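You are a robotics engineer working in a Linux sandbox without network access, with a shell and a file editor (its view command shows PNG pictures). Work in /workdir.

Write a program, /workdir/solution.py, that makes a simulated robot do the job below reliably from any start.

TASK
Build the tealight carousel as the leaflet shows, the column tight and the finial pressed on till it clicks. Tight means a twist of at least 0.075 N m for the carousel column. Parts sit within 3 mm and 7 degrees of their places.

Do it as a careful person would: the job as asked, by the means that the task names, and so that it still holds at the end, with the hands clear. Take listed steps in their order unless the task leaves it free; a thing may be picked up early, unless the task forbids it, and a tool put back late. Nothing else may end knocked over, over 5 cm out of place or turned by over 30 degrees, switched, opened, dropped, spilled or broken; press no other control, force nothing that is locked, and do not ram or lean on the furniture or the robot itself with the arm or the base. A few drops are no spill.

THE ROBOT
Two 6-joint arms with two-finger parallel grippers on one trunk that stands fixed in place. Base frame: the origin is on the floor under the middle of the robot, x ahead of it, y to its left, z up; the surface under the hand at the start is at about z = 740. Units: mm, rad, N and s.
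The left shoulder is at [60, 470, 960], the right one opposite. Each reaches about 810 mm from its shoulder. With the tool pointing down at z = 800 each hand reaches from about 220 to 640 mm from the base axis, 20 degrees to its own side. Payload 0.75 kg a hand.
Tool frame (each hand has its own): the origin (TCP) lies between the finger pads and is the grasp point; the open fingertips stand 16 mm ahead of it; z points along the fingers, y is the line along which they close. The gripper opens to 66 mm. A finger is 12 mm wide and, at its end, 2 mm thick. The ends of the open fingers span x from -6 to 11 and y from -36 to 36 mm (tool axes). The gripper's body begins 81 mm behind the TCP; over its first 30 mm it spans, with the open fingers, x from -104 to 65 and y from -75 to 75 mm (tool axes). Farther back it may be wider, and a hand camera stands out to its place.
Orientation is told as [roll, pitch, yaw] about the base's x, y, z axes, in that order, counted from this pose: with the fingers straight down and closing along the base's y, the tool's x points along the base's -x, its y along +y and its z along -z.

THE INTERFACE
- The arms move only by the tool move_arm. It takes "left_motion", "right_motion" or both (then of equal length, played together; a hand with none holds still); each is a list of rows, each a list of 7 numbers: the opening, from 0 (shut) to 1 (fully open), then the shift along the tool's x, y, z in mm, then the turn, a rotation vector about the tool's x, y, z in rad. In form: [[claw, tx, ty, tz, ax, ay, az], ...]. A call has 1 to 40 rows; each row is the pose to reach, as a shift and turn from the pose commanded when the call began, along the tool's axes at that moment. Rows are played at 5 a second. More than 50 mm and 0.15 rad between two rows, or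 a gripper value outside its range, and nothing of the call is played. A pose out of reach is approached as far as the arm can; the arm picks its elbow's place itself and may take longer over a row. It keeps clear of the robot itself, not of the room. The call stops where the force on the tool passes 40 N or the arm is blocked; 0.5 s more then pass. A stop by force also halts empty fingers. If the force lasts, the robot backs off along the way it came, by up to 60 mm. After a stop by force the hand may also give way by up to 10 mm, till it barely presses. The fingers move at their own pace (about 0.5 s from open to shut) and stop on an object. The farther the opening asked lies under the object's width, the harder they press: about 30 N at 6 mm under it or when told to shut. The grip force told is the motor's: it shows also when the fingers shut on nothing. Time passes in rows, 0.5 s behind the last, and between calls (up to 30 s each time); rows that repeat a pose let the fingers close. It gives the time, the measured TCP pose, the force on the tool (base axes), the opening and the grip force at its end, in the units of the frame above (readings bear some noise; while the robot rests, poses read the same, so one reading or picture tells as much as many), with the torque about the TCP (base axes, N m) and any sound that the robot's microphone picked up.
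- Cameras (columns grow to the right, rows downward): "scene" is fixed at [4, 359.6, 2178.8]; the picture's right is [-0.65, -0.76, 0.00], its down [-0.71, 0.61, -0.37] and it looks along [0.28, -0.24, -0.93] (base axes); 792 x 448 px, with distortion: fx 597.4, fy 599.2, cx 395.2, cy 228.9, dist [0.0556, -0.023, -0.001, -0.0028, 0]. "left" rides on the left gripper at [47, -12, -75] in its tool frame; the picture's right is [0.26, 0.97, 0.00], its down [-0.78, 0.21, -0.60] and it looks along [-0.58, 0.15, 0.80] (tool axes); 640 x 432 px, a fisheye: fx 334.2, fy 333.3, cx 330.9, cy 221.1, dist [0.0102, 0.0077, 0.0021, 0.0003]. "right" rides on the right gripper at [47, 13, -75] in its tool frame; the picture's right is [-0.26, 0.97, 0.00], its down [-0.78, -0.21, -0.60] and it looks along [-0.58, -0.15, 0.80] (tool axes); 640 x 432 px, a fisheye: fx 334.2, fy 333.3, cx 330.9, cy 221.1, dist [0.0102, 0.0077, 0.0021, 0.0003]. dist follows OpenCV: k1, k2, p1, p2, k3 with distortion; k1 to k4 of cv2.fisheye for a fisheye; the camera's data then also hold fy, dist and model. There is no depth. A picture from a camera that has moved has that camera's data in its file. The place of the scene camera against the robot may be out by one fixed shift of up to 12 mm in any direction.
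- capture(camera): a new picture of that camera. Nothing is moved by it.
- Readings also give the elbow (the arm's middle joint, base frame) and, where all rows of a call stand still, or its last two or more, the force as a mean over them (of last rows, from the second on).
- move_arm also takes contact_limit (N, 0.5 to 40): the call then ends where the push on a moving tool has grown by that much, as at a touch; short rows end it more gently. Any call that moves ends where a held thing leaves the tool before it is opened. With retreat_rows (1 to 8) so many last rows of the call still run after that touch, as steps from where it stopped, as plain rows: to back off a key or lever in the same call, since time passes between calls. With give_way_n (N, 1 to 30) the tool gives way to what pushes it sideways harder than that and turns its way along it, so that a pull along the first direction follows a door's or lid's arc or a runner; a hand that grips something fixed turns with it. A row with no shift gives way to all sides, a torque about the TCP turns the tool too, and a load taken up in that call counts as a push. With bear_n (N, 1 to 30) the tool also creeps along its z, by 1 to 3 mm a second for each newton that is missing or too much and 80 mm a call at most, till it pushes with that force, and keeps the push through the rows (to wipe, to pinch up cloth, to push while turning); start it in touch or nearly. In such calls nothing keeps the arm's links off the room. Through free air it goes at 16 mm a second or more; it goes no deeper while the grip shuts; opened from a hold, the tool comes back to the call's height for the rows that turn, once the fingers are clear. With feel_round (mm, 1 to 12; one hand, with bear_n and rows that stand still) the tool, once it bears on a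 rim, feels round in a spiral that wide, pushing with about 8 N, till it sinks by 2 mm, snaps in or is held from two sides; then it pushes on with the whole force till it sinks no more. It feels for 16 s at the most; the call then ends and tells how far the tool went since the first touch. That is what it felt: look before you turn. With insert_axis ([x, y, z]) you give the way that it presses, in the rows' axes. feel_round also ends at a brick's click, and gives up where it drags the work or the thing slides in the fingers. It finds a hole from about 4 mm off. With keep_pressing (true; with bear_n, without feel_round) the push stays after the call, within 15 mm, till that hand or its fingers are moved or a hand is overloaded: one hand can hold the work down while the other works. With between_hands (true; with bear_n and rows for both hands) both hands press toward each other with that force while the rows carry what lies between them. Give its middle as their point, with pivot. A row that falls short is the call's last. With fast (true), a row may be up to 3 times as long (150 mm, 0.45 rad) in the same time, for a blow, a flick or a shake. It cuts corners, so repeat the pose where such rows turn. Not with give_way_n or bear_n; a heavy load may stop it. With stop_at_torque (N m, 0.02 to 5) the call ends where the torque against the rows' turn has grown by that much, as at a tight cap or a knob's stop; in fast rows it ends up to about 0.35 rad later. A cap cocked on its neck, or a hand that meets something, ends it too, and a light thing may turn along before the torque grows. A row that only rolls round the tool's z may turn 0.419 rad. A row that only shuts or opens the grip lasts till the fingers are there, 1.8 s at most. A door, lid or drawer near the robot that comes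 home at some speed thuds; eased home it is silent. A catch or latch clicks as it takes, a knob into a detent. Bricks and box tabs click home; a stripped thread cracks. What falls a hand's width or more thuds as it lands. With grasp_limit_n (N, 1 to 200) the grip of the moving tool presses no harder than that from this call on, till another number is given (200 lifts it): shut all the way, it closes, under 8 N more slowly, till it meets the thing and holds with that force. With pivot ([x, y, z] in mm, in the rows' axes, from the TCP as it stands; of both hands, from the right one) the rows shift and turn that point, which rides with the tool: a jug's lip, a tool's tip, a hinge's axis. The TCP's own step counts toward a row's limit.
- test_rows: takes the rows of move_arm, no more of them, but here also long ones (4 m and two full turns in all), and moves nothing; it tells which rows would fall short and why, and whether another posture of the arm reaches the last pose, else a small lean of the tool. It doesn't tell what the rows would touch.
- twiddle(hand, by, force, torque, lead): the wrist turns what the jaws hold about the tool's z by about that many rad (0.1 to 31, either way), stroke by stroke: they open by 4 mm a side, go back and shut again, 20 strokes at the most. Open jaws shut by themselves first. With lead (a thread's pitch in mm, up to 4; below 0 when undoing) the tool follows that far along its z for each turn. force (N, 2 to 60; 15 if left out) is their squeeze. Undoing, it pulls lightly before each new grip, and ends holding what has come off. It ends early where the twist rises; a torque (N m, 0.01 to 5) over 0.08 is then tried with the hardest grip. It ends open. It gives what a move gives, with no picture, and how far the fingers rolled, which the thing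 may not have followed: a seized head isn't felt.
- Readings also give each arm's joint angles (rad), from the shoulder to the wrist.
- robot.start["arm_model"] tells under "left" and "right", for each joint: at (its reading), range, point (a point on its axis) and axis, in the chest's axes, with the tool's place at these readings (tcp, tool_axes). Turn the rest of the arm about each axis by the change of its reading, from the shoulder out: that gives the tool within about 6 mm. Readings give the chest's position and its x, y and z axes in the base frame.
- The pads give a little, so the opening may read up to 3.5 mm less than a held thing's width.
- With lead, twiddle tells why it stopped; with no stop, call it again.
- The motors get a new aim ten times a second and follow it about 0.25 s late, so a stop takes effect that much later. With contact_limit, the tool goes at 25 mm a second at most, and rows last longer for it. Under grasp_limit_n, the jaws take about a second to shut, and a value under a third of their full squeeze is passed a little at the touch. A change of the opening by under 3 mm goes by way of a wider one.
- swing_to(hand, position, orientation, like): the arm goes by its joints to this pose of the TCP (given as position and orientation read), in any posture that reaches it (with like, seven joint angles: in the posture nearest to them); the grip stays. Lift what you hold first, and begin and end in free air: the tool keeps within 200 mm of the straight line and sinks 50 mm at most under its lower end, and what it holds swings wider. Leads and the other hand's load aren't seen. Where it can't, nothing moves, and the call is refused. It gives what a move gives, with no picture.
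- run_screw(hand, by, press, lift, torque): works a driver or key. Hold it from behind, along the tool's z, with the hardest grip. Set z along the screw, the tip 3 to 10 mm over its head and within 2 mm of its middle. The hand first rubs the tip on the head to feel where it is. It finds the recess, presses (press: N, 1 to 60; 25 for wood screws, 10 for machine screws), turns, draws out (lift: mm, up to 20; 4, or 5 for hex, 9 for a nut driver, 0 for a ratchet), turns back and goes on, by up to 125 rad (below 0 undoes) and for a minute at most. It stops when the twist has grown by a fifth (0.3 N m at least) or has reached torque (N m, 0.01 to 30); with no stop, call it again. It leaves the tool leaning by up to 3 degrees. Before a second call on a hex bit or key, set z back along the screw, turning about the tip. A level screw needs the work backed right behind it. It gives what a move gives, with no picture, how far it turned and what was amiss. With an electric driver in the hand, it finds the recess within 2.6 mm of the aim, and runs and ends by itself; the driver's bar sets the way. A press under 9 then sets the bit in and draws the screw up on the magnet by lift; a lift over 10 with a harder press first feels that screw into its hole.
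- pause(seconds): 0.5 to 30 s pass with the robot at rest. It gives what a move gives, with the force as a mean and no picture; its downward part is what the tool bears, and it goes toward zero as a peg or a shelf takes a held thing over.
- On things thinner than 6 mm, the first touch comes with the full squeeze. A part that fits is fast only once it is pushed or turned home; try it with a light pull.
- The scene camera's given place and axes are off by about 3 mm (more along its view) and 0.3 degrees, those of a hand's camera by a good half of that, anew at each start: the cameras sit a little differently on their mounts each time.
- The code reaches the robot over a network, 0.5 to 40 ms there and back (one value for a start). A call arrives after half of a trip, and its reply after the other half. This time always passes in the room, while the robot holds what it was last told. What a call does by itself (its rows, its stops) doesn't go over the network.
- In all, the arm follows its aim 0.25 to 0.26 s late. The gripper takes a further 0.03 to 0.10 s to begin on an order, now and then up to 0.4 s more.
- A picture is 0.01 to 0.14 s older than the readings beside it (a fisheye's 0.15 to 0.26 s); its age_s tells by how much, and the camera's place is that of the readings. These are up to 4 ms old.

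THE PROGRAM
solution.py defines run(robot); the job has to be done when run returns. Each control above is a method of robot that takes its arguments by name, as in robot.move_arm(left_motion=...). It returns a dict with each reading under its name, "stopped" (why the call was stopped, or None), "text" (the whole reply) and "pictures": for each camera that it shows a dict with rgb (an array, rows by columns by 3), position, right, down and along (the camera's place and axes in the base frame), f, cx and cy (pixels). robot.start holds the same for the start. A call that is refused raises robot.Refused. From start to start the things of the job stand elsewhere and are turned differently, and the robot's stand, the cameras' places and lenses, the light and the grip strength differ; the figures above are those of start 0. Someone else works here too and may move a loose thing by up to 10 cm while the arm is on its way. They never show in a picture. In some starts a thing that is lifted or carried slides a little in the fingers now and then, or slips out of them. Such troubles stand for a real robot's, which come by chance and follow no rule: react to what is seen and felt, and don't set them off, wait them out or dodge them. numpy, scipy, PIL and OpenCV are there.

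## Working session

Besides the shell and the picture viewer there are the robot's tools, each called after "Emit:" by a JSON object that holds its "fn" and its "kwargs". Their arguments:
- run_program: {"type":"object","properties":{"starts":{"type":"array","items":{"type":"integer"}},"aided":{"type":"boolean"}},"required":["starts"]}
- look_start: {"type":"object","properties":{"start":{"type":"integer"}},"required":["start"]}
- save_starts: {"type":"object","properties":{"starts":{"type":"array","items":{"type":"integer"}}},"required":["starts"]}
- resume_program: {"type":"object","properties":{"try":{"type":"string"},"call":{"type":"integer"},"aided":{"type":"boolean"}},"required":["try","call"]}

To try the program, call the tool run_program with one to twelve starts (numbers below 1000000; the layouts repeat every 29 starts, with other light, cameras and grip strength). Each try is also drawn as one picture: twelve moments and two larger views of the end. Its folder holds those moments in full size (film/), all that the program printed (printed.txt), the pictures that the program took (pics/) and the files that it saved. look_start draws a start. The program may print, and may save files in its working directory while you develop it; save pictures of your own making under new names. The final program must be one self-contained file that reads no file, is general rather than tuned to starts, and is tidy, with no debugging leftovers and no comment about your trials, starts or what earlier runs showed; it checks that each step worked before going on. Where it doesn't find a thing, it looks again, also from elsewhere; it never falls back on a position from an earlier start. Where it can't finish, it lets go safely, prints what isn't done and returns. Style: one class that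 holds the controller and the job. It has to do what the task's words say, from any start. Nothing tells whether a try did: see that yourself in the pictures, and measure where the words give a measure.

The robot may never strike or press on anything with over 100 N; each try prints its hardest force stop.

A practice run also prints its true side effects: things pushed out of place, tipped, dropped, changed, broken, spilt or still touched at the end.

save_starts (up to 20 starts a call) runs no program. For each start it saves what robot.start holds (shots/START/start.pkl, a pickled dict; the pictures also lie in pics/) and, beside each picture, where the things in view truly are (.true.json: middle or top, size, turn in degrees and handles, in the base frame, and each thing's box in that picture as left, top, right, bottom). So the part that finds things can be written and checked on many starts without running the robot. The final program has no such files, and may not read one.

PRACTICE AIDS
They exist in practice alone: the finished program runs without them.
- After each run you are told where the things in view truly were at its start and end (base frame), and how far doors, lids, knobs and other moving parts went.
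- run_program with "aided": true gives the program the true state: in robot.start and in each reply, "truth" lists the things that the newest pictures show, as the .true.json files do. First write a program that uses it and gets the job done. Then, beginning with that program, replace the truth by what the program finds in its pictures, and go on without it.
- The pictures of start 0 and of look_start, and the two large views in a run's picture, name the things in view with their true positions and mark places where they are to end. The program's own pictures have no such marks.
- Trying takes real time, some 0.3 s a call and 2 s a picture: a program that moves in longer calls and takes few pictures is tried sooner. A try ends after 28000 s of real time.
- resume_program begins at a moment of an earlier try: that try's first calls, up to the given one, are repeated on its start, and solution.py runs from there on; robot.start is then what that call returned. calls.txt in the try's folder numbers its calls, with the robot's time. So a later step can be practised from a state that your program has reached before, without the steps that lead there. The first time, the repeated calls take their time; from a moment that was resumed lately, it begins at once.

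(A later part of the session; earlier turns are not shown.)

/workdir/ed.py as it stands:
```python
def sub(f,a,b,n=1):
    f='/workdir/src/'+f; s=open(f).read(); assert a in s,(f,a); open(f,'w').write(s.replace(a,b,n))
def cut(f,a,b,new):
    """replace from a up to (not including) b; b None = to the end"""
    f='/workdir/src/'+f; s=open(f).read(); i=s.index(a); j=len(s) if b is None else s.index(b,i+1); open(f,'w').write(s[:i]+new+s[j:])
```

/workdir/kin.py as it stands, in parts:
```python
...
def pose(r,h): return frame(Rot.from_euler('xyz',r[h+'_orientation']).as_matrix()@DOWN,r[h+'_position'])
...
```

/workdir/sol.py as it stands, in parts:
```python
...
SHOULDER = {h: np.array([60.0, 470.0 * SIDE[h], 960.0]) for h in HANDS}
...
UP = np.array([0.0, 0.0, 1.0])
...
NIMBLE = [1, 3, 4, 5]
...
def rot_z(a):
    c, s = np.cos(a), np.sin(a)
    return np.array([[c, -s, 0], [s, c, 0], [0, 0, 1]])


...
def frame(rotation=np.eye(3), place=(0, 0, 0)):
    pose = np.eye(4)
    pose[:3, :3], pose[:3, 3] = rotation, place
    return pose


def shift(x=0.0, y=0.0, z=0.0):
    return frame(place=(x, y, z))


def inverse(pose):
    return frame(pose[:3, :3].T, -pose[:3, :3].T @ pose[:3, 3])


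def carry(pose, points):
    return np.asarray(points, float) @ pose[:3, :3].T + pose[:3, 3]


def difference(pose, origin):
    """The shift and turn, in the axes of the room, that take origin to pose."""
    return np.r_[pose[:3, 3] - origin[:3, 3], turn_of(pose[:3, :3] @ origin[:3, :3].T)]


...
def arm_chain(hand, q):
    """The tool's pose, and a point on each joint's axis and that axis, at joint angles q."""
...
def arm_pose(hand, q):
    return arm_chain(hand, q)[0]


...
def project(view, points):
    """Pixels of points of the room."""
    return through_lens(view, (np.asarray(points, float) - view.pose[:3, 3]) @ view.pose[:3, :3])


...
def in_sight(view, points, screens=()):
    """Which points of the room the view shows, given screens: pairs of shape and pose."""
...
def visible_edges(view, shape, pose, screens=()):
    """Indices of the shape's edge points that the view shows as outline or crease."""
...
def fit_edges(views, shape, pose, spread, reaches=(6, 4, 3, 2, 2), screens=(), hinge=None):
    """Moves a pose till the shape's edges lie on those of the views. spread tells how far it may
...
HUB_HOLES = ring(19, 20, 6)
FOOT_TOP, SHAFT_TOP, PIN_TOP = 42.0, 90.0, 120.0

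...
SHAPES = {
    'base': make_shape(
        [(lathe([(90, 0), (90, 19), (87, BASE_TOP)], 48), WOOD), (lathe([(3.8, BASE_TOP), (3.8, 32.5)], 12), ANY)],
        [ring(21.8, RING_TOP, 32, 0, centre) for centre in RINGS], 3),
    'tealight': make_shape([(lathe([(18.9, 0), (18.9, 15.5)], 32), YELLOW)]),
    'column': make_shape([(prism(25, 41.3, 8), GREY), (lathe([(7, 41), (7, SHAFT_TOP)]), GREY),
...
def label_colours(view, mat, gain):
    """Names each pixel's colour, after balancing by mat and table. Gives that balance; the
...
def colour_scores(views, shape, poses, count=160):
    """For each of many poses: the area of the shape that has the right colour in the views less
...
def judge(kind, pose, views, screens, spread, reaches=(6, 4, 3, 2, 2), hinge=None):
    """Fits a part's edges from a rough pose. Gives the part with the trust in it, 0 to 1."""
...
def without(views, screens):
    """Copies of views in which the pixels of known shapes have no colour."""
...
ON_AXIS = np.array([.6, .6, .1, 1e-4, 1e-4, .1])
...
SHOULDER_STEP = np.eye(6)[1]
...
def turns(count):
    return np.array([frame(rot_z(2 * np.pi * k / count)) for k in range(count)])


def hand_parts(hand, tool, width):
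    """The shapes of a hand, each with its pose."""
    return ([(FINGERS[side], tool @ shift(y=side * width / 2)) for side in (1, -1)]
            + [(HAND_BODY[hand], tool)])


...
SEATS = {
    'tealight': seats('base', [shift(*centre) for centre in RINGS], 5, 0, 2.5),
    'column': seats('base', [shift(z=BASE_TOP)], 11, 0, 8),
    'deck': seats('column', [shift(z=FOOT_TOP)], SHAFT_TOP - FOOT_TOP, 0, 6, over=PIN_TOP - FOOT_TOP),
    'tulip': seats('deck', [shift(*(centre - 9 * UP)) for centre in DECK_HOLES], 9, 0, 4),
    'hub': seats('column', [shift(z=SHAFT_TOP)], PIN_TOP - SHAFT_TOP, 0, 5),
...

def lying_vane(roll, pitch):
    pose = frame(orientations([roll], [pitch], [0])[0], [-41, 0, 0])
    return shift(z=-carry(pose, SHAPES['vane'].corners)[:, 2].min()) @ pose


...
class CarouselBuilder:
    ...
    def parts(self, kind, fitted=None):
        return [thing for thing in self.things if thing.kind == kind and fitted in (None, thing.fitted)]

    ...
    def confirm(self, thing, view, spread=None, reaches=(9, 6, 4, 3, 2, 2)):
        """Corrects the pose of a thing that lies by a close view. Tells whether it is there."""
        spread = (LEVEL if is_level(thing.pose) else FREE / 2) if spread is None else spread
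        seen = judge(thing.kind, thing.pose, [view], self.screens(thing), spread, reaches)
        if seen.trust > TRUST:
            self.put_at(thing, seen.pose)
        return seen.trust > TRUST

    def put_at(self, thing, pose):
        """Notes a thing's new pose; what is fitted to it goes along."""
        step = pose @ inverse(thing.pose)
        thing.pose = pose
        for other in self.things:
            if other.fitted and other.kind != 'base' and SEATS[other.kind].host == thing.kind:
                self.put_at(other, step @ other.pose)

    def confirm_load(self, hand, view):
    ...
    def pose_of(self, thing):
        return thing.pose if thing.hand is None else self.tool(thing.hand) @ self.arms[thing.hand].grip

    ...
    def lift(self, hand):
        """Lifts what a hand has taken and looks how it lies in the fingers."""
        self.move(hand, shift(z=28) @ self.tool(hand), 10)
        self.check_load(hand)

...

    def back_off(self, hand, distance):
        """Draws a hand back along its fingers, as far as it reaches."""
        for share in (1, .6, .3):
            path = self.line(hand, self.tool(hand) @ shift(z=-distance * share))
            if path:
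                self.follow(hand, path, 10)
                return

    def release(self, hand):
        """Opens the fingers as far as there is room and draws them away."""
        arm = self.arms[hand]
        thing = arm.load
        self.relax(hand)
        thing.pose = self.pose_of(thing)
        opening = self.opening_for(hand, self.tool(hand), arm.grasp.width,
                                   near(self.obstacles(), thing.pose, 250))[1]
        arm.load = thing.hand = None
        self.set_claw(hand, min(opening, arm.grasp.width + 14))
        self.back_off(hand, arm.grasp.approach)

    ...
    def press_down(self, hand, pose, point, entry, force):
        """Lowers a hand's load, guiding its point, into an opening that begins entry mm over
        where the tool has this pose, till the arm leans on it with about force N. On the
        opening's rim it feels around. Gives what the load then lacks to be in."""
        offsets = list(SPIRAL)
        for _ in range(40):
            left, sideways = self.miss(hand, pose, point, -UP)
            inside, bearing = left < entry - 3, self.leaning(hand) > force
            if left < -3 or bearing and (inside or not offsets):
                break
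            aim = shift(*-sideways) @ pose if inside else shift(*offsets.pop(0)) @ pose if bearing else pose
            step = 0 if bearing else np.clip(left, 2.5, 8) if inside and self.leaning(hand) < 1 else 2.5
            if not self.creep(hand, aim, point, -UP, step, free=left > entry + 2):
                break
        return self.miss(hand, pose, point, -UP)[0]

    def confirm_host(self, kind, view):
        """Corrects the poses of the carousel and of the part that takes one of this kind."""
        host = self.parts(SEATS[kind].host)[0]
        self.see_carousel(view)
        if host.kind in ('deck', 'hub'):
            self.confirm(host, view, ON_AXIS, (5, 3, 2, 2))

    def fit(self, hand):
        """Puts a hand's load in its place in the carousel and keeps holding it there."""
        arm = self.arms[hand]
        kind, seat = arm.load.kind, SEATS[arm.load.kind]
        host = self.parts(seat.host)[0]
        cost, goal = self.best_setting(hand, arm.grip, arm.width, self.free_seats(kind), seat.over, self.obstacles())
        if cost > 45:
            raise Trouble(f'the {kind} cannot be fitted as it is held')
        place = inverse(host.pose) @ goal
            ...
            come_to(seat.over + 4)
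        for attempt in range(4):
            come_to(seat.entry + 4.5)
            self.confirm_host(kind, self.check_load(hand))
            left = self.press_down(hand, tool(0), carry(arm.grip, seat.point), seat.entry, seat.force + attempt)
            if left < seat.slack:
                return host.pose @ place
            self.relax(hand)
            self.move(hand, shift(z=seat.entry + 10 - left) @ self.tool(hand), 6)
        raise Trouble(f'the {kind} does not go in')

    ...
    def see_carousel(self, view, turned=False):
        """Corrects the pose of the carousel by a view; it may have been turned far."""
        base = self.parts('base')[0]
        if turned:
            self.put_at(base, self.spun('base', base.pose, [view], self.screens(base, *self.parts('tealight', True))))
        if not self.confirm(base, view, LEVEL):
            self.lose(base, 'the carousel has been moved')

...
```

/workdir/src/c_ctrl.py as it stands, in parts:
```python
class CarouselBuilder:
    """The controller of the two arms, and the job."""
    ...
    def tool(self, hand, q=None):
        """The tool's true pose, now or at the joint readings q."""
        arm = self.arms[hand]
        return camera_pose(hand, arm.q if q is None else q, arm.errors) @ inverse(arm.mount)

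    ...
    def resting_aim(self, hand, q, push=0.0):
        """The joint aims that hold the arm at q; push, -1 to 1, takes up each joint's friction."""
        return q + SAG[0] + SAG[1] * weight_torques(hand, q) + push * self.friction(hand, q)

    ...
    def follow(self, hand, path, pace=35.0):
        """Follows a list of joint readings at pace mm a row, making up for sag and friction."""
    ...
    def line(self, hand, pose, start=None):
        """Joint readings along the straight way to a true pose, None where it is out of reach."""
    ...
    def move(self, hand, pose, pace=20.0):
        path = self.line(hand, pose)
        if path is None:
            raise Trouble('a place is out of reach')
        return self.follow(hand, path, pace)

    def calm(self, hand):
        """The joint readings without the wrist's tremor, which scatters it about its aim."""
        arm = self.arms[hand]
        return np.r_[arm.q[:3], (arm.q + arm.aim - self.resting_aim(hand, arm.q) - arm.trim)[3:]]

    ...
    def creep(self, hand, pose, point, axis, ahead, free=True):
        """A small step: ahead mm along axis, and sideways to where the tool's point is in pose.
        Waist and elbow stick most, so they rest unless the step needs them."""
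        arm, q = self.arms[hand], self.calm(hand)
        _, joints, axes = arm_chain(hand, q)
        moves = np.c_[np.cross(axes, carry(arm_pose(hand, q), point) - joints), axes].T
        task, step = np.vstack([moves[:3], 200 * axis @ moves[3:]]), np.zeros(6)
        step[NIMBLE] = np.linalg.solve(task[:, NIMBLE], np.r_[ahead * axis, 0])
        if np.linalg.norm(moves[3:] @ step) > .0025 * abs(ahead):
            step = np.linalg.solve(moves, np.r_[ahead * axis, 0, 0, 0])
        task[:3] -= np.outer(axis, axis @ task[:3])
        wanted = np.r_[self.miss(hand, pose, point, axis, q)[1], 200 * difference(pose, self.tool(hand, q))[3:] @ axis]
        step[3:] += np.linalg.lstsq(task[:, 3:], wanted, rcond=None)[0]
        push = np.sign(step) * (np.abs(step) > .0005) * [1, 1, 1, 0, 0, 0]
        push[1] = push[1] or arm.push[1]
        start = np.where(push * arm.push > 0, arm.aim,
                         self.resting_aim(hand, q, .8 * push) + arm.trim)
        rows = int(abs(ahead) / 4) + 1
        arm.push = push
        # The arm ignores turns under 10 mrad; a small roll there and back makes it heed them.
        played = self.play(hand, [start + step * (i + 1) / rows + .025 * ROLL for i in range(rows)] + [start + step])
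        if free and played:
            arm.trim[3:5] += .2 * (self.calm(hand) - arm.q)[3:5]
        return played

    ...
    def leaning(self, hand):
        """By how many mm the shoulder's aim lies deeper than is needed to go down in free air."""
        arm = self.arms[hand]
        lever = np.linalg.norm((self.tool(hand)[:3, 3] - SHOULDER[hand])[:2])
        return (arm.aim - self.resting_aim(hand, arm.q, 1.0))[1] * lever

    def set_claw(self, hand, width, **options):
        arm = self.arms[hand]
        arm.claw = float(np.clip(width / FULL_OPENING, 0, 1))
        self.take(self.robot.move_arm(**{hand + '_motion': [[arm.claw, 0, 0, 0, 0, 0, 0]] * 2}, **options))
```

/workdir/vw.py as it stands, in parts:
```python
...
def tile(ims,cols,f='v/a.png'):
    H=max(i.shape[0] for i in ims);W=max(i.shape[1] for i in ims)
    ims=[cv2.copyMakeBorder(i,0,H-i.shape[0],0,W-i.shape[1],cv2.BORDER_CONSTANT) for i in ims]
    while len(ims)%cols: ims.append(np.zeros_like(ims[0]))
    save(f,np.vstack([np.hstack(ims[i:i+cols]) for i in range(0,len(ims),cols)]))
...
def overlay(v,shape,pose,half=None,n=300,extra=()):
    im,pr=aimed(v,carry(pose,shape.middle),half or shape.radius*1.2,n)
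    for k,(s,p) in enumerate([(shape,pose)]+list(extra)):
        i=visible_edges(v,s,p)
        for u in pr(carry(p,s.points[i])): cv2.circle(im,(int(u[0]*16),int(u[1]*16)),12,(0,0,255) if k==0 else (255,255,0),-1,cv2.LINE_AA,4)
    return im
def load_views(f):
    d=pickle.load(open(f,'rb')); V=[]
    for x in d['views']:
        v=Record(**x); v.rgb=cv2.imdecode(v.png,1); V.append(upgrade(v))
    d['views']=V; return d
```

View /workdir/v/a.png

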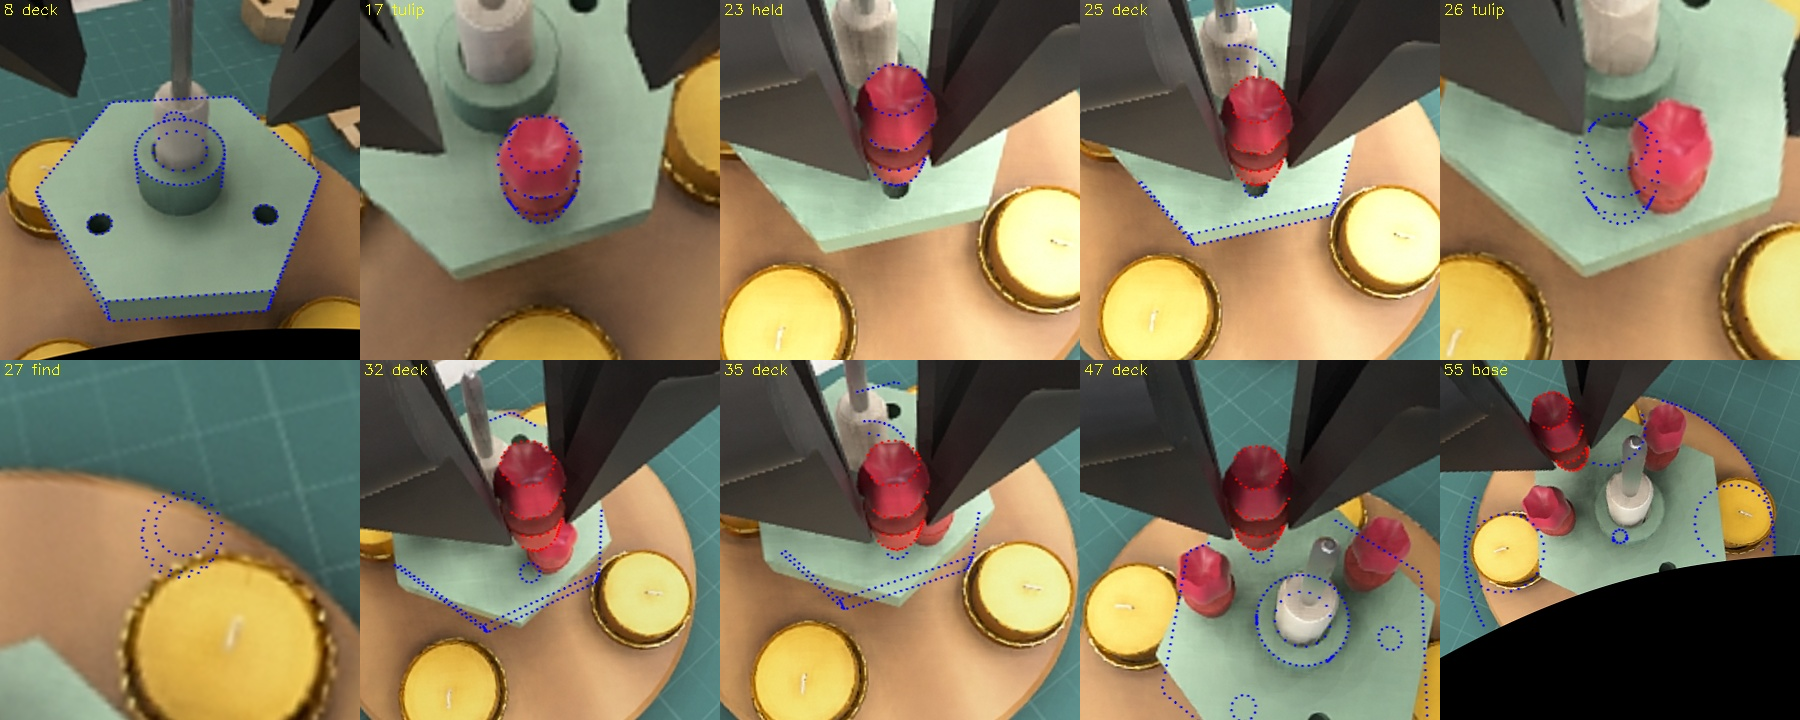

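```bash
cd /workdir && cat kin.py | tail -30; cat vw.py; ls runs/028_start0 | grep "^v" | tr '\n' ' '; cat > t8.py <<'E'
from sol import *
from kin import *
import pickle,sys
np.set_printoptions(precision=2,suppress=True,linewidth=170)
E
sed -n 1,20p lb.py
```

```text
    for n,k,r in L:
        for p in r['pictures'].values(): p['rgb']=cv2.imdecode(p['rgb'],1)
    return L
class Simple:
    def __init__(s,robot): s.robot=robot; s.r=robot.start; s.cmd={h:pose(s.r,h) for h in SIGN}; s.g={h:1.0 for h in SIGN}
    def swing(s,h,T):
        s.robot.note={h:T}
        s.r=s.robot.swing_to(hand=h,position=T[:3,3].tolist(),orientation=Rot.from_matrix(T[:3,:3]@DOWN).as_euler('xyz').tolist()); s.cmd[h]=T; return s.r
    def goq(s,qs,hold=0,step=30,**kw):
        paths={}; n=1
        for h,q in qs.items():
            q0=ik(h,s.cmd[h]); P=[fk(h,q0+(q-q0)*t) for t in np.linspace(0,1,11)]
            d=max(max(np.linalg.norm(a[:3,3]-b[:3,3])/step,Rot.from_matrix(a[:3,:3].T@b[:3,:3]).magnitude()/.13) for a,b in zip(P,P[1:]))
            n=max(n,int(np.ceil(d*10))); paths[h]=(q0,q)
        return s.play({h:[fk(h,a+(b-a)*(i+1)/n) for i in range(n)]+[fk(h,b)]*hold for h,(a,b) in paths.items()},**kw)
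    def play(s,paths,**kw):
        n=len(next(iter(paths.values())))
        for i in range(0,n,20):
            arg={}
            for h,P in paths.items():
                I=np.linalg.inv(s.cmd[h]); arg[h+'_motion']=[[s.g[h],*map(float,(I@T)[:3,3]),*map(float,Rot.from_matrix((I@T)[:3,:3]).as_rotvec())] for T in P[i:i+20]]; s.cmd[h]=P[i:i+20][-1]
            s.robot.note=dict(s.cmd)
            s.r=s.robot.move_arm(**arg,**kw)
            if s.r['stopped']: print('STOPPED',s.r['stopped'])
        return s.r
def dump_views(V,f,**extra):
    out=[]
    for v in V:
        d={k:x for k,x in vars(v).items() if k not in('tones','screens','labels','rgb')}; d['png']=cv2.imencode('.png',v.rgb)[1]; out.append(d)
    pickle.dump(dict(views=out,**extra),open(f,'wb'))
from sol import *
import pickle
np.set_printoptions(precision=2,suppress=True,linewidth=170)
def save(f,rgb): cv2.imwrite(f,np.ascontiguousarray(rgb[:,:,::-1]))
def tile(ims,cols,f='v/a.png'):
    H=max(i.shape[0] for i in ims);W=max(i.shape[1] for i in ims)
    ims=[cv2.copyMakeBorder(i,0,H-i.shape[0],0,W-i.shape[1],cv2.BORDER_CONSTANT) for i in ims]
    while len(ims)%cols: ims.append(np.zeros_like(ims[0]))
    save(f,np.vstack([np.hstack(ims[i:i+cols]) for i in range(0,len(ims),cols)]))
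def aimed(v,P,half,n=300):
    """pinhole view aimed at P, upright; returns image and a projector"""
    P=np.array(P,float); c=v.pose[:3,3]; z=unit(P-c); x=np.cross(z,UP); x=unit(x) if np.linalg.norm(x)>.05 else -v.pose[:3,0]; y=np.cross(z,x); d=np.linalg.norm(P-c)
    g=(np.arange(n)-(n-1)/2)*2*half/n; G=P+g[None,:,None]*x+g[:,None,None]*y
    uv=project(v,G).astype(np.float32); im=cv2.remap(v.rgb,uv[...,0],uv[...,1],cv2.INTER_CUBIC)
    def pr(X):
        X=np.asarray(X,float)-c; s=d/(X@z); return np.stack([X@x*s,X@y*s],-1)*n/2/half+(n-1)/2
    return im,pr
def upgrade(v):
    v.screens=[]
    return v
def ortho(v,T,a,b,s=4,tick=10,gam=1):
    """picture resampled on the xy plane of frame T"""
    X,Y=np.meshgrid(np.arange(a[0],a[1],1/s),np.arange(b[1],b[0],-1/s)); uv=project(v,carry(T,np.stack([X,Y,0*X],-1))).astype(np.float32)
    im=cv2.remap(v.rgb,uv[...,0],uv[...,1],cv2.INTER_CUBIC); im=((im/255)**gam*255).astype(np.uint8); o=im.copy()
    for x in range(int(np.ceil(a[0]/tick))*tick,int(a[1]),tick): u=int((x-a[0])*s); cv2.line(o,(u,0),(u,9999),(0,0,255)); cv2.putText(im,str(x),(u+1,10),0,.33,(255,0,0))
    for y in range(int(np.ceil(b[0]/tick))*tick,int(b[1]),tick): u=int((b[1]-y)*s); cv2.line(o,(0,u),(9999,u),(0,0,255)); cv2.putText(im,str(y),(0,u-1),0,.33,(255,0,0))
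    return cv2.addWeighted(im,.78,o,.22,0)
def overlay(v,shape,pose,half=None,n=300,extra=()):
    im,pr=aimed(v,carry(pose,shape.middle),half or shape.radius*1.2,n)
    for k,(s,p) in enumerate([(shape,pose)]+list(extra)):
        i=visible_edges(v,s,p)
        for u in pr(carry(p,s.points[i])): cv2.circle(im,(int(u[0]*16),int(u[1]*16)),12,(0,0,255) if k==0 else (255,255,0),-1,cv2.LINE_AA,4)
    return im
def load_views(f):
    d=pickle.load(open(f,'rb')); V=[]
    for x in d['views']:
        v=Record(**x); v.rgb=cv2.imdecode(v.png,1); V.append(upgrade(v))
    d['views']=V; return d
v0227.pkl v0330.pkl v0335.pkl v0344.pkl v0346.pkl v0354.pkl v0369.pkl v0372.pkl v0381.pkl v0383.pkl v0388.pkl v0401.pkl v0403.pkl v0412.pkl v0415.pkl v0420.pkl v0440.pkl v0442.pkl v0446.pkl v0449.pkl v0461.pkl v0464.pkl v0470.pkl v0518.pkl v0563.pkl v0612.pkl v0615.pkl v0617.pkl v0624.pkl v0626.pkl v0629.pkl v0653.pkl v0700.pkl v0703.pkl v0706.pkl v0708.pkl v0716.pkl v0719.pkl v0721.pkl v0729.pkl v0731.pkl v0734.pkl v0737.pkl v0739.pkl v0741.pkl v0749.pkl v0752.pkl v0754.pkl v0761.pkl v0763.pkl v0766.pkl v0769.pkl v0771.pkl v0779.pkl v0782.pkl v0784.pkl v0792.pkl v0795.pkl v0798.pkl v0801.pkl v0804.pkl v0806.pkl v0814.pkl v0816.pkl v0819.pkl v0826.pkl v0828.pkl v0831.pkl v0834.pkl v0836.pkl v0844.pkl v0847.pkl v0849.pkl v0859.pkl v0866.pkl v0869.pkl v0871.pkl v0879.pkl v0886.pkl v0889.pkl v0891.pkl v0899.pkl v0906.pkl v0909.pkl import sys,glob
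from vw import *
PAL=np.array([[0,0,0],[170,110,50],[255,150,200],[220,0,0],[255,230,0],[120,255,150],[130,130,130],[150,130,0],[0,100,110],[235,235,235],[120,120,255]],np.uint8)
ims=[]
for a in sys.argv[1:]:
    r,n=a.split(':'); d=load_views(glob.glob('runs/%s/v%04d.pkl'%(r,int(n)))[0]); v=d['views'][0]
    label_colours(v,d['mat'],d['arms'][v.hand].gain); ims+=[v.rgb,PAL[v.labels]]
tile(ims,2)
```

```bash
cd /workdir && cat > t8.py <<'E'
from vw import *
def ld(r,n):
    d=load_views('runs/%s/v%04d.pkl'%(r,n)); v=d['views'][0]; label_colours(v,d['mat'],d['arms'][v.hand].gain); v.screens=hand_parts(v.hand,v.tool,v.width)[:2]; return d,v
if __name__=='__main__':
  ims=[]
  for n in (330,369,401,440,442,446,703,706):
    d,v=ld('028_start0',n)
    col=[t for t in d['things'] if t.kind=='column'][0]
    scr=[(SHAPES[t.kind],t.pose) for t in d['things'] if t.kind in('deck',) and t.hand is None]
    p,a,c=fit_edges([v],SHAPES['column'],col.pose,[.3,.3,3,1e-4,1e-4,.3],(6,4,3,2,2),scr)
    print(n,p[:3,3]-col.pose[:3,3],a,c, d['arms'][v.hand].q)
    ims.append(overlay(v,SHAPES['column'],col.pose,65,400))
  tile(ims,4)
  d,v=ld('028_start0',470); q=d['arms']['right'].q; hand='right'
  _, joints, axes = arm_chain(hand, q)
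  moves = np.c_[np.cross(axes, carry(arm_pose(hand, q), [4,0,30]) - joints), axes].T
  axis=-UP; task, step = np.vstack([moves[:3], 200 * axis @ moves[3:]]), np.zeros(6)
  step[NIMBLE] = np.linalg.solve(task[:, NIMBLE], np.r_[2.5 * axis, 0]); print(q,step*1000,np.linalg.norm(moves[3:] @ step)/2.5, np.linalg.solve(moves,np.r_[2.5*axis,0,0,0])*1000, moves[2])
E
python3 t8.py
```

```text
330 [-0.34 -0.7   0.24] 0.7946630125713584 198 [ 0.91  0.91  0.78  0.03  1.47 -2.06]
369 [-0.03 -0.08 -1.09] 0.8057861821270017 77 [-1.04  0.64  1.25  0.27  0.93 -0.59]
401 [-0.14  0.27 -0.61] 0.8026315789473685 76 [0.92 0.78 0.91 0.02 1.49 0.2 ]
440 [-0.03 -0.09 -0.08] 0.7301587301587301 63 [ 0.88  1.06  0.4   0.02  1.71 -1.93]
442 [-0.13  0.06 -0.71] 0.8051948051948052 77 [ 1.08  0.6   1.14 -0.5   1.31 -1.67]
446 [ 0.17  0.01 -0.01] 0.7931034482758621 87 [-0.85  0.44  1.47 -0.12  1.02  0.54]Traceback (most recent call last):
  File "/workdir/t8.py", line 8, in <module>
    col=[t for t in d['things'] if t.kind=='column'][0]
        ~~~~~~~~~~~~~~~~~~~~~~~~~~~~~~~~~~~~~~~~~~~~^^^
IndexError: list index out of range
```

View /workdir/v/a.png

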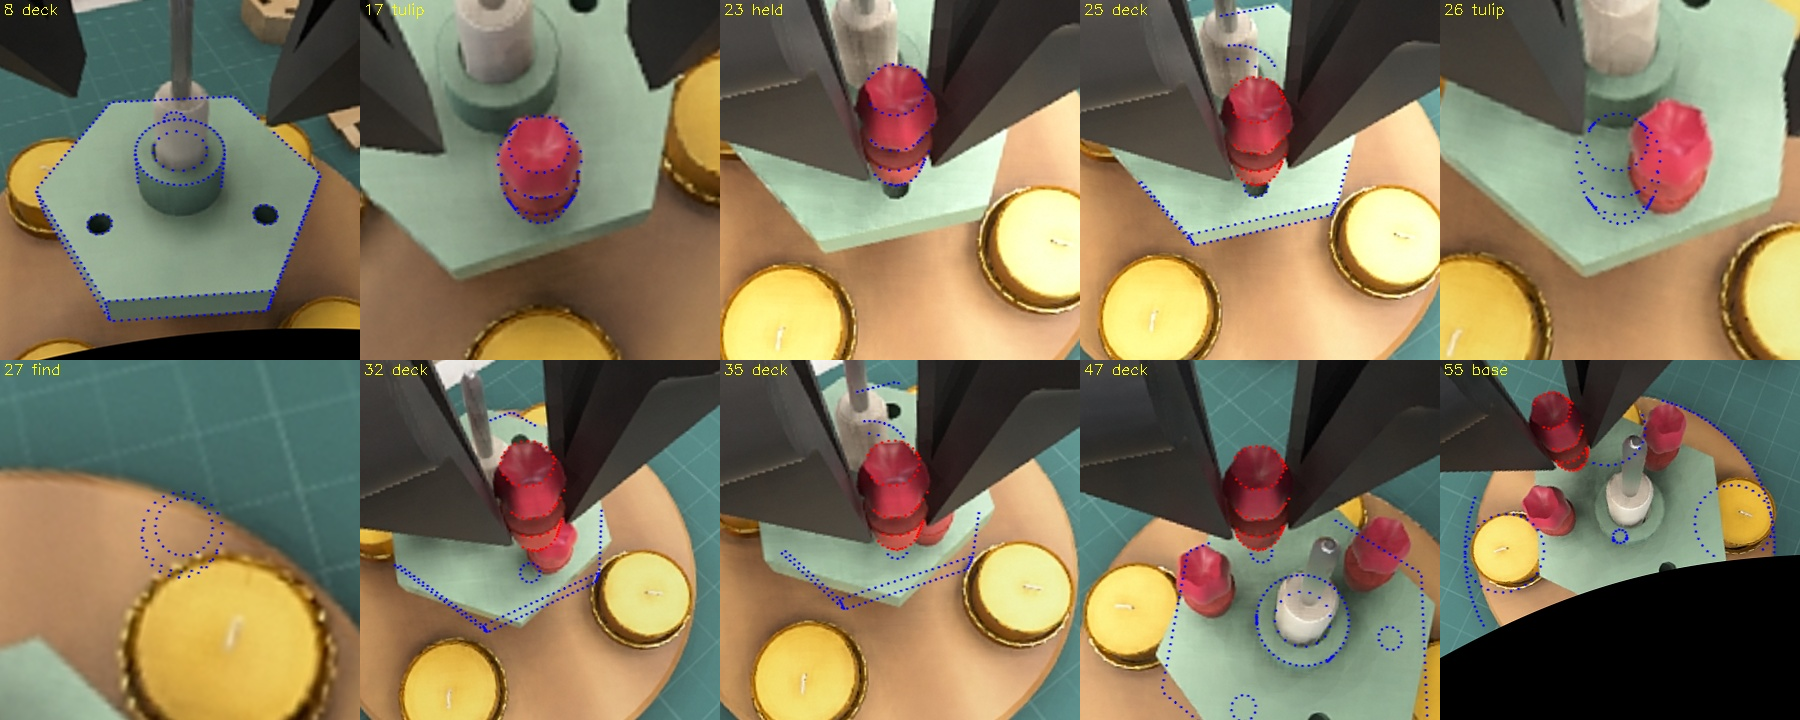

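```bash
cd /workdir && cat > t9.py <<'E'
from t8 import *
for n in (354,388,420,470,629):
  d,v=ld('028_start0',n); hand=v.hand; q=d['arms'][hand].q
  _, joints, axes = arm_chain(hand, q)
  moves = np.c_[np.cross(axes, carry(arm_pose(hand, q), [4,0,30]) - joints), axes].T
  axis=-UP; task, step = np.vstack([moves[:3], 200 * axis @ moves[3:]]), np.zeros(6)
  step[NIMBLE] = np.linalg.solve(task[:, NIMBLE], np.r_[2.5 * axis, 0]); print(n,q,step*1000,'%.4f'%(np.linalg.norm(moves[3:] @ step)/2.5), np.linalg.solve(moves,np.r_[2.5*axis,0,0,0])*1000, moves[2].round())
E
python3 t9.py; grep "pressed left 65" runs/028_start0/log.txt
```

```text
354 [-1.02  0.67  1.18  0.25  0.94 -0.56] [ 0.    4.43  0.    0.37 -1.93 -0.62] 0.0010 [ 0.    2.69  3.8   1.19 -6.28 -2.02] [  -0. -599. -366.   44.  -72.    0.]
388 [0.93 0.79 1.01 0.02 1.36 0.21] [ 0.    4.6   0.    0.01 -2.53 -0.06] 0.0008 [ 0.    2.49  3.88  0.03 -6.37 -0.15] [   0. -540. -285.    6.    8.    0.]
420 [ 0.88  0.97  0.65  0.01  1.55 -1.93] [ 0.    4.32  0.    0.   -2.37 -0.03] 0.0008 [-0.    0.97  6.45  0.   -7.43 -0.1 ] [   0. -576. -295.   -1.    5.    0.]
470 [ 0.87  0.93  0.7   0.03  1.51 -1.95] [ 0.    4.34  0.    0.   -2.19 -0.07] 0.0009 [ 0.    1.01  6.41  0.02 -7.41 -0.25] [   0. -578. -301.    4.   -2.   -0.]
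629 [0.87 0.88 0.81 0.02 1.4  1.48] [ 0.    4.37  0.    0.01 -2.32 -0.05] 0.0008 [-0.    1.73  5.09  0.02 -6.82 -0.15] [   0. -577. -307.    9.  -10.    0.]
510/664s   pressed left 65.1 23.4(2.7;0) 23.0(1.8;-1) 22.9(1.8;-0) 22.9(2.2;-1) 23.0(1.6;-2) 22.9(1.6;2) 22.9(2.0;-0) 22.2(3.4;-2) 22.6(2.0;-3) 22.7(1.9;-3) 22.7(1.5;-1) 22.7(1.7;1) 22.5(2.4;2) 22.4(2.2;-1) 22.5(2.1;1) 22.5(1.9;-2) 22.7(1.6;-1) 22.3(3.1;-1) 22.7(1.5;-4) 22.3(2.6;-2) 22.7(1.8;-8) 25.7(2.2;-8) 27.8(2.5;-8) 30.9(2.8;-5) 30.5(2.1;-13) 38.3(4.7;-13) 43.6(6.0;-10) 43.8(4.2;-16) 55.1(4.3;-17) 56.1(4.4;-13) 63.3(3.8;-18) 68.2(4.4;-20) 69.7(3.4;-3) 69.7(3.3;-12) 69.7(3.1;-1) 66.7(1.4;-6) 66.6(1.4;-4) 65.2(0.7;-11) 65.3(1.3;-11) 65.1(1.6;-5)
```

```bash
cd /workdir && python3 - <<'E'
from ed import sub,cut
sub('b2_parts.py',"FOOT_TOP, SHAFT_TOP, PIN_TOP = 42.0, 90.0, 120.0","DECK_SEAT, SHAFT_TOP, PIN_TOP = 44.0, 90.0, 120.0")
sub('b4_reach.py',"[shift(z=FOOT_TOP)], SHAFT_TOP - FOOT_TOP, 0, 6, over=PIN_TOP - FOOT_TOP)","[shift(z=DECK_SEAT)], SHAFT_TOP - DECK_SEAT, 0, 4, over=PIN_TOP - DECK_SEAT)")
sub('c_ctrl.py',"""        start = np.where(push * arm.push > 0, arm.aim,
                         self.resting_aim(hand, q, .8 * push) + arm.trim)
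""","""        start = np.where((push == arm.push) & ((push != 0) | (not free)), arm.aim,
                         self.resting_aim(hand, q, .8 * push) + arm.trim)
""")
sub('c_ctrl.py',"""    def calm(self, hand):""","""    def rise(self, hand, height, pace=10.0):
        \"\"\"Lifts a hand straight up, or by its shoulder alone where that is out of reach.\"\"\"
        by_shoulder = self.arms[hand].q - height / self.lever(hand) * SHOULDER_STEP
        self.follow(hand, self.line(hand, shift(z=height) @ self.tool(hand)) or [by_shoulder], pace)

    def lever(self, hand):
        return np.linalg.norm((self.tool(hand)[:3, 3] - SHOULDER[hand])[:2])

    def calm(self, hand):""")
cut('c_ctrl.py',"        lever = np.linalg.norm((self.tool(hand)[:3, 3] - SHOULDER[hand])[:2])\n        return (arm.aim","    def set_claw","        return (arm.aim - self.resting_aim(hand, arm.q, 1.0))[1] * self.lever(hand)\n\n")
sub('e_hand.py',"self.move(hand, shift(z=28) @ self.tool(hand), 10)","self.rise(hand, 28)")
cut('e_hand.py',"    def back_off","    def release",'''    def back_off(self, hand, distance):
        """Draws a hand back along its fingers as far as it reaches, and upward from there."""
        for share in (1, .6, .3, 0):
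            path = self.line(hand, self.tool(hand) @ shift(z=-distance * share))
            if path:
                self.follow(hand, path, 10)
                break
        if share < 1:
            self.rise(hand, distance * (1 - share))

''')
sub('e_hand.py',"if left < -3 or bearing and (inside or not offsets):","if left < -3 or bearing and (inside or not offsets or left > entry + 4):")
sub('e_hand.py',"            self.move(hand, shift(z=seat.entry + 10 - left) @ self.tool(hand), 6)\n","            self.rise(hand, max(seat.entry + 10 - left, 6), 6)\n")
cut('e_hand.py',"    def confirm_host","    def fit(",'''    def confirm_host(self, kind, view):
        """Corrects the poses of the carousel and of the part that takes one of this kind.
        Tells whether that part shows."""
        self.see_carousel(view)
        return SEATS[kind].host not in ROTORS or self.see_rotor(self.parts(SEATS[kind].host)[0], view)

''')
sub('cf_find.py',"""    def put_at(self, thing, pose):""","""    def see_rotor(self, rotor, view):
        \"\"\"Corrects how far the deck or the hub, which spin freely, has turned with what rides
        on it. Tells whether it shows.\"\"\"
        shape, riders = SHAPES[rotor.kind], self.riders(rotor)
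        screens = self.screens(rotor, *riders)
        turn = max((fit_edges([view], shape, rotor.pose @ frame(rot_z(turn)), ON_AXIS, (5, 3, 2), screens)
                    for turn in np.radians([0, -10, 10, -20, 20, 30])), key=lambda option: option[1])[0]
        steps = turn @ turns(6) @ inverse(rotor.pose)
        merits = np.array([fit_edges([view], shape, step @ rotor.pose, ON_AXIS, (2,), screens)[1]
                           + .05 * step[0, 0] for step in steps])
        bare = without([view], [(SHAPES[thing.kind], self.pose_of(thing)) for thing in self.things if thing.hand])
        for rider in riders:
            kind = SHAPES[rider.kind]
            merits += colour_scores(bare, kind, steps @ rider.pose)[0] / (2 * kind.radius ** 2)
        self.put_at(rotor, steps[merits.argmax()] @ rotor.pose)
        return self.confirm(rotor, view, ON_AXIS, (3, 2))

    def riders(self, host):
        return [thing for thing in self.things
                if thing.fitted and thing.kind in SEATS and SEATS[thing.kind].host == host.kind]

    def put_at(self, thing, pose):""")
sub('cf_find.py',"""        for other in self.things:
            if other.fitted and other.kind != 'base' and SEATS[other.kind].host == thing.kind:
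                self.put_at(other, step @ other.pose)
""","""        for rider in self.riders(thing):
            self.put_at(rider, step @ rider.pose)
""")
sub('b4_reach.py',"\n\n\ndef lying_vane","\nROTORS = ('deck', 'hub')\n\n\ndef lying_vane")
E
sh build.sh; cat > t9.py <<'E'
from t8 import *
import sol,time,copy
ims=[]
for n,add in ((383,0),(401,1),(420,0),(440,1),(442,2),(446,2),(464,2),(626,2),(700,2),(653,2)):
  d,v=ld('028_start0',n)
  s=CarouselBuilder.__new__(CarouselBuilder); s.things=d['things']; s.arms=d['arms']; s.mat=d['mat']
  deck=s.parts('deck')[0]; s.put_at(deck,shift(z=814-deck.pose[2,3])@deck.pose)
  if add==1:
    t=min(s.parts('tulip',False),key=lambda t:-t.pose[2,3]); t.fitted=True; t.pose[2,3]=817
  if add==2:
    d2,_=ld('028_start0',440); t=min([t for t in d2['things'] if t.kind=='tulip' and not t.fitted],key=lambda t:-t.pose[2,3]); t.fitted=True; t.pose[2,3]=817
    dk=[x for x in d2['things'] if x.kind=='deck'][0]; t.pose=deck.pose@inverse(shift(z=2)@dk.pose)@t.pose
    s.things=[x for x in s.things if x.kind!='tulip' or x.fitted or x.hand or x.pose[2,3]<760]+[t]
  p=deck.pose; t0=time.time(); ok=s.see_rotor(deck,v); r=judge('deck',deck.pose,[v],s.screens(deck),ON_AXIS)
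  print(n,ok,difference(deck.pose,p)*[1,1,1,57,57,57],'%.2f %.2f %.2f %.1fs'%(r.trust,r.agreement,r.share,time.time()-t0))
  ims.append(overlay(v,SHAPES['deck'],deck.pose,55,360,[(SHAPES['tulip'],t.pose) for t in s.riders(deck)]))
tile(ims,5)
E
python3 t9.py
```

```text
383 True [ 0.21  0.34 -0.   -0.    0.   -0.23] 0.81 0.82 0.85 0.3s
401 True [-0.18 -0.05 -0.02 -0.    0.   -0.24] 0.85 0.88 0.85 0.2s
420 True [ 0.42 -0.37 -0.    0.    0.   -0.07] 0.79 0.89 0.75 0.2s
440 True [-0.09 -0.56 -0.04 -0.    0.   19.68] 0.84 0.91 0.82 0.2s
442 True [-0.18 -0.52 -0.03 -0.   -0.   19.76] 0.85 0.93 0.81 0.2s
446 True [ 0.12 -0.45 -0.02  0.    0.   19.82] 0.86 0.88 0.86 0.3s
464 True [-0.44 -0.57 -0.    0.    0.   20.94] 0.67 0.68 0.70 0.2s
626 True [ 0.22 -0.44 -0.03  0.   -0.   45.4 ] 0.48 0.32 0.76 0.3s
700 False [  0.33  -0.36   0.    -0.02  -0.05 140.43] 0.00 0.11 0.00 0.3s
653 False [ 0.06 -0.04 -0.   -0.   -0.   31.12] 0.15 0.07 0.31 0.3s
```

View /workdir/v/a.png

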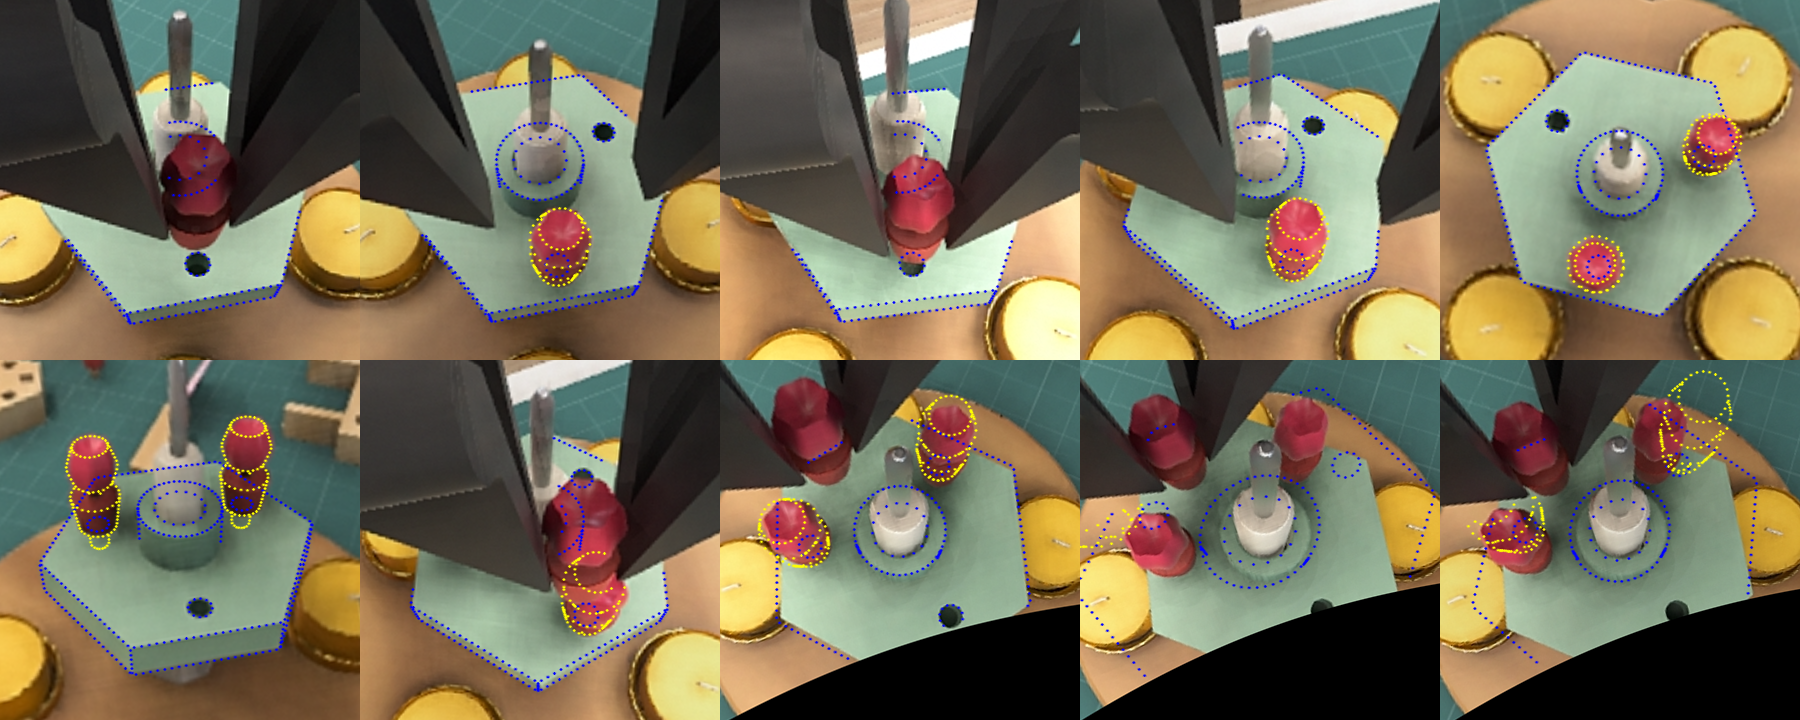

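```bash
cd /workdir && cat > t9.py <<'E'
from t8 import *
ims=[]
for n in (624,626,653,700):
  d,v=ld('028_start0',n); a=d['arms'][v.hand]
  print(n,v.on_grid,v.surprise,v.miss*[1,1,1,57,57,57],a.q,v.pose[:3,3],a.errors[:6]*57,a.errors[16:19])
  im=v.rgb.copy(); g=np.mgrid[-160:161:20,-380:381:20].reshape(2,-1).T+d['mat']
  P=np.c_[g,np.full(len(g),748)]; P=P[in_sight(v,P)]
  for u in project(v,P): cv2.circle(im,(int(u[0]*16),int(u[1]*16)),16,(255,0,0),-1,cv2.LINE_AA,4)
  for t in d['things']:
    if t.fitted:
      sh=SHAPES[t.kind]
      for u in project(v,carry(t.pose,sh.points[visible_edges(v,sh,t.pose)])): cv2.circle(im,(int(u[0]*16),int(u[1]*16)),12,(0,0,255),-1,cv2.LINE_AA,4)
  ims.append(im)
tile(ims,2)
E
python3 t9.py
```

```text
624 True 1.4492098262456596 [ 0.02  0.11  0.46  0.   -0.02  0.05] [0.4  0.52 1.7  0.03 0.94 0.01] [ 408.12 -289.6   886.05] [ 0.37  0.54  0.25 -1.21 -0.47 -0.09] [-5.22 13.76 -0.66]
626 True 2.410758426824225 [-0.67  0.15  0.03 -0.07 -0.03  0.07] [0.88 0.88 0.77 0.02 1.45 1.45] [384.82  22.69 954.32] [ 0.37  0.57  0.24 -1.21 -0.47 -0.09] [-5.24 13.73 -0.65]
653 True 2.540101329241563 [-0.28 -0.21 -0.11 -0.03 -0.03  0.08] [0.87 0.88 0.82 0.03 1.4  1.47] [387.98  20.85 941.25] [ 0.37  0.57  0.23 -1.21 -0.47 -0.1 ] [-5.27 13.71 -0.61]
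700 True 1.7616719613534841 [ 0.22 -0.28 -0.21  0.02  0.06 -0.06] [0.87 0.88 0.82 0.02 1.39 1.49] [389.69  20.29 941.73] [ 0.37  0.57  0.23 -1.21 -0.47 -0.1 ] [-5.28 13.71 -0.61]
```

View /workdir/v/a.png

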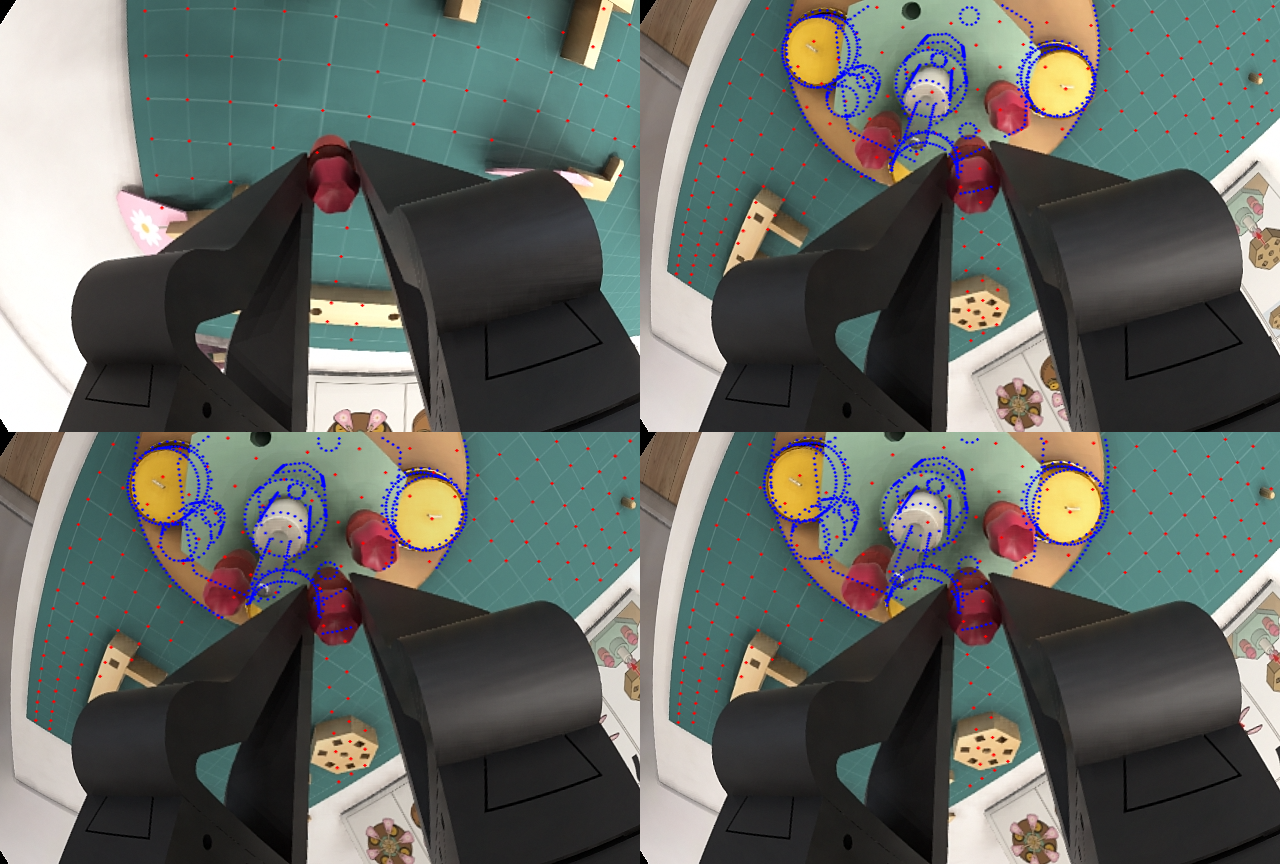

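```bash
cd /workdir && cat > t10.py <<'E'
from t8 import *
for n in (330,401,470,626,700):
  d,v=ld('028_start0',n)
  print(n,[(t.kind,'%.1e'%(np.linalg.det(t.pose[:3,:3])-1)) for t in d['things'] if t.fitted])
E
python3 t10.py
```

```text
330 [('base', '4.8e-10'), ('tealight', '9.7e-10'), ('tealight', '9.7e-10'), ('tealight', '9.6e-10'), ('column', '6.5e-10'), ('tealight', '9.7e-10')]
401 [('base', '1.1e-06'), ('tealight', '2.1e-06'), ('tealight', '2.1e-06'), ('tealight', '2.1e-06'), ('deck', '1.7e-05'), ('column', '2.1e-06'), ('tealight', '2.1e-06')]
470 [('base', '2.9e-05'), ('tealight', '5.7e-05'), ('tealight', '5.7e-05'), ('tealight', '5.7e-05'), ('deck', '3.8e-04'), ('tulip', '1.4e-03'), ('column', '5.7e-05'), ('tealight', '5.7e-05')]
626 [('base', '7.7e-04'), ('tealight', '1.5e-03'), ('tealight', '1.5e-03'), ('tealight', '1.5e-03'), ('deck', '3.4e-03'), ('tulip', '9.0e-03'), ('column', '1.5e-03'), ('tealight', '1.5e-03')]
700 [('base', '2.1e-02'), ('tealight', '4.3e-02'), ('tealight', '4.3e-02'), ('tealight', '4.3e-02'), ('deck', '1.1e-01'), ('tulip', '3.3e-01'), ('column', '4.3e-02'), ('tealight', '4.3e-02')]
```

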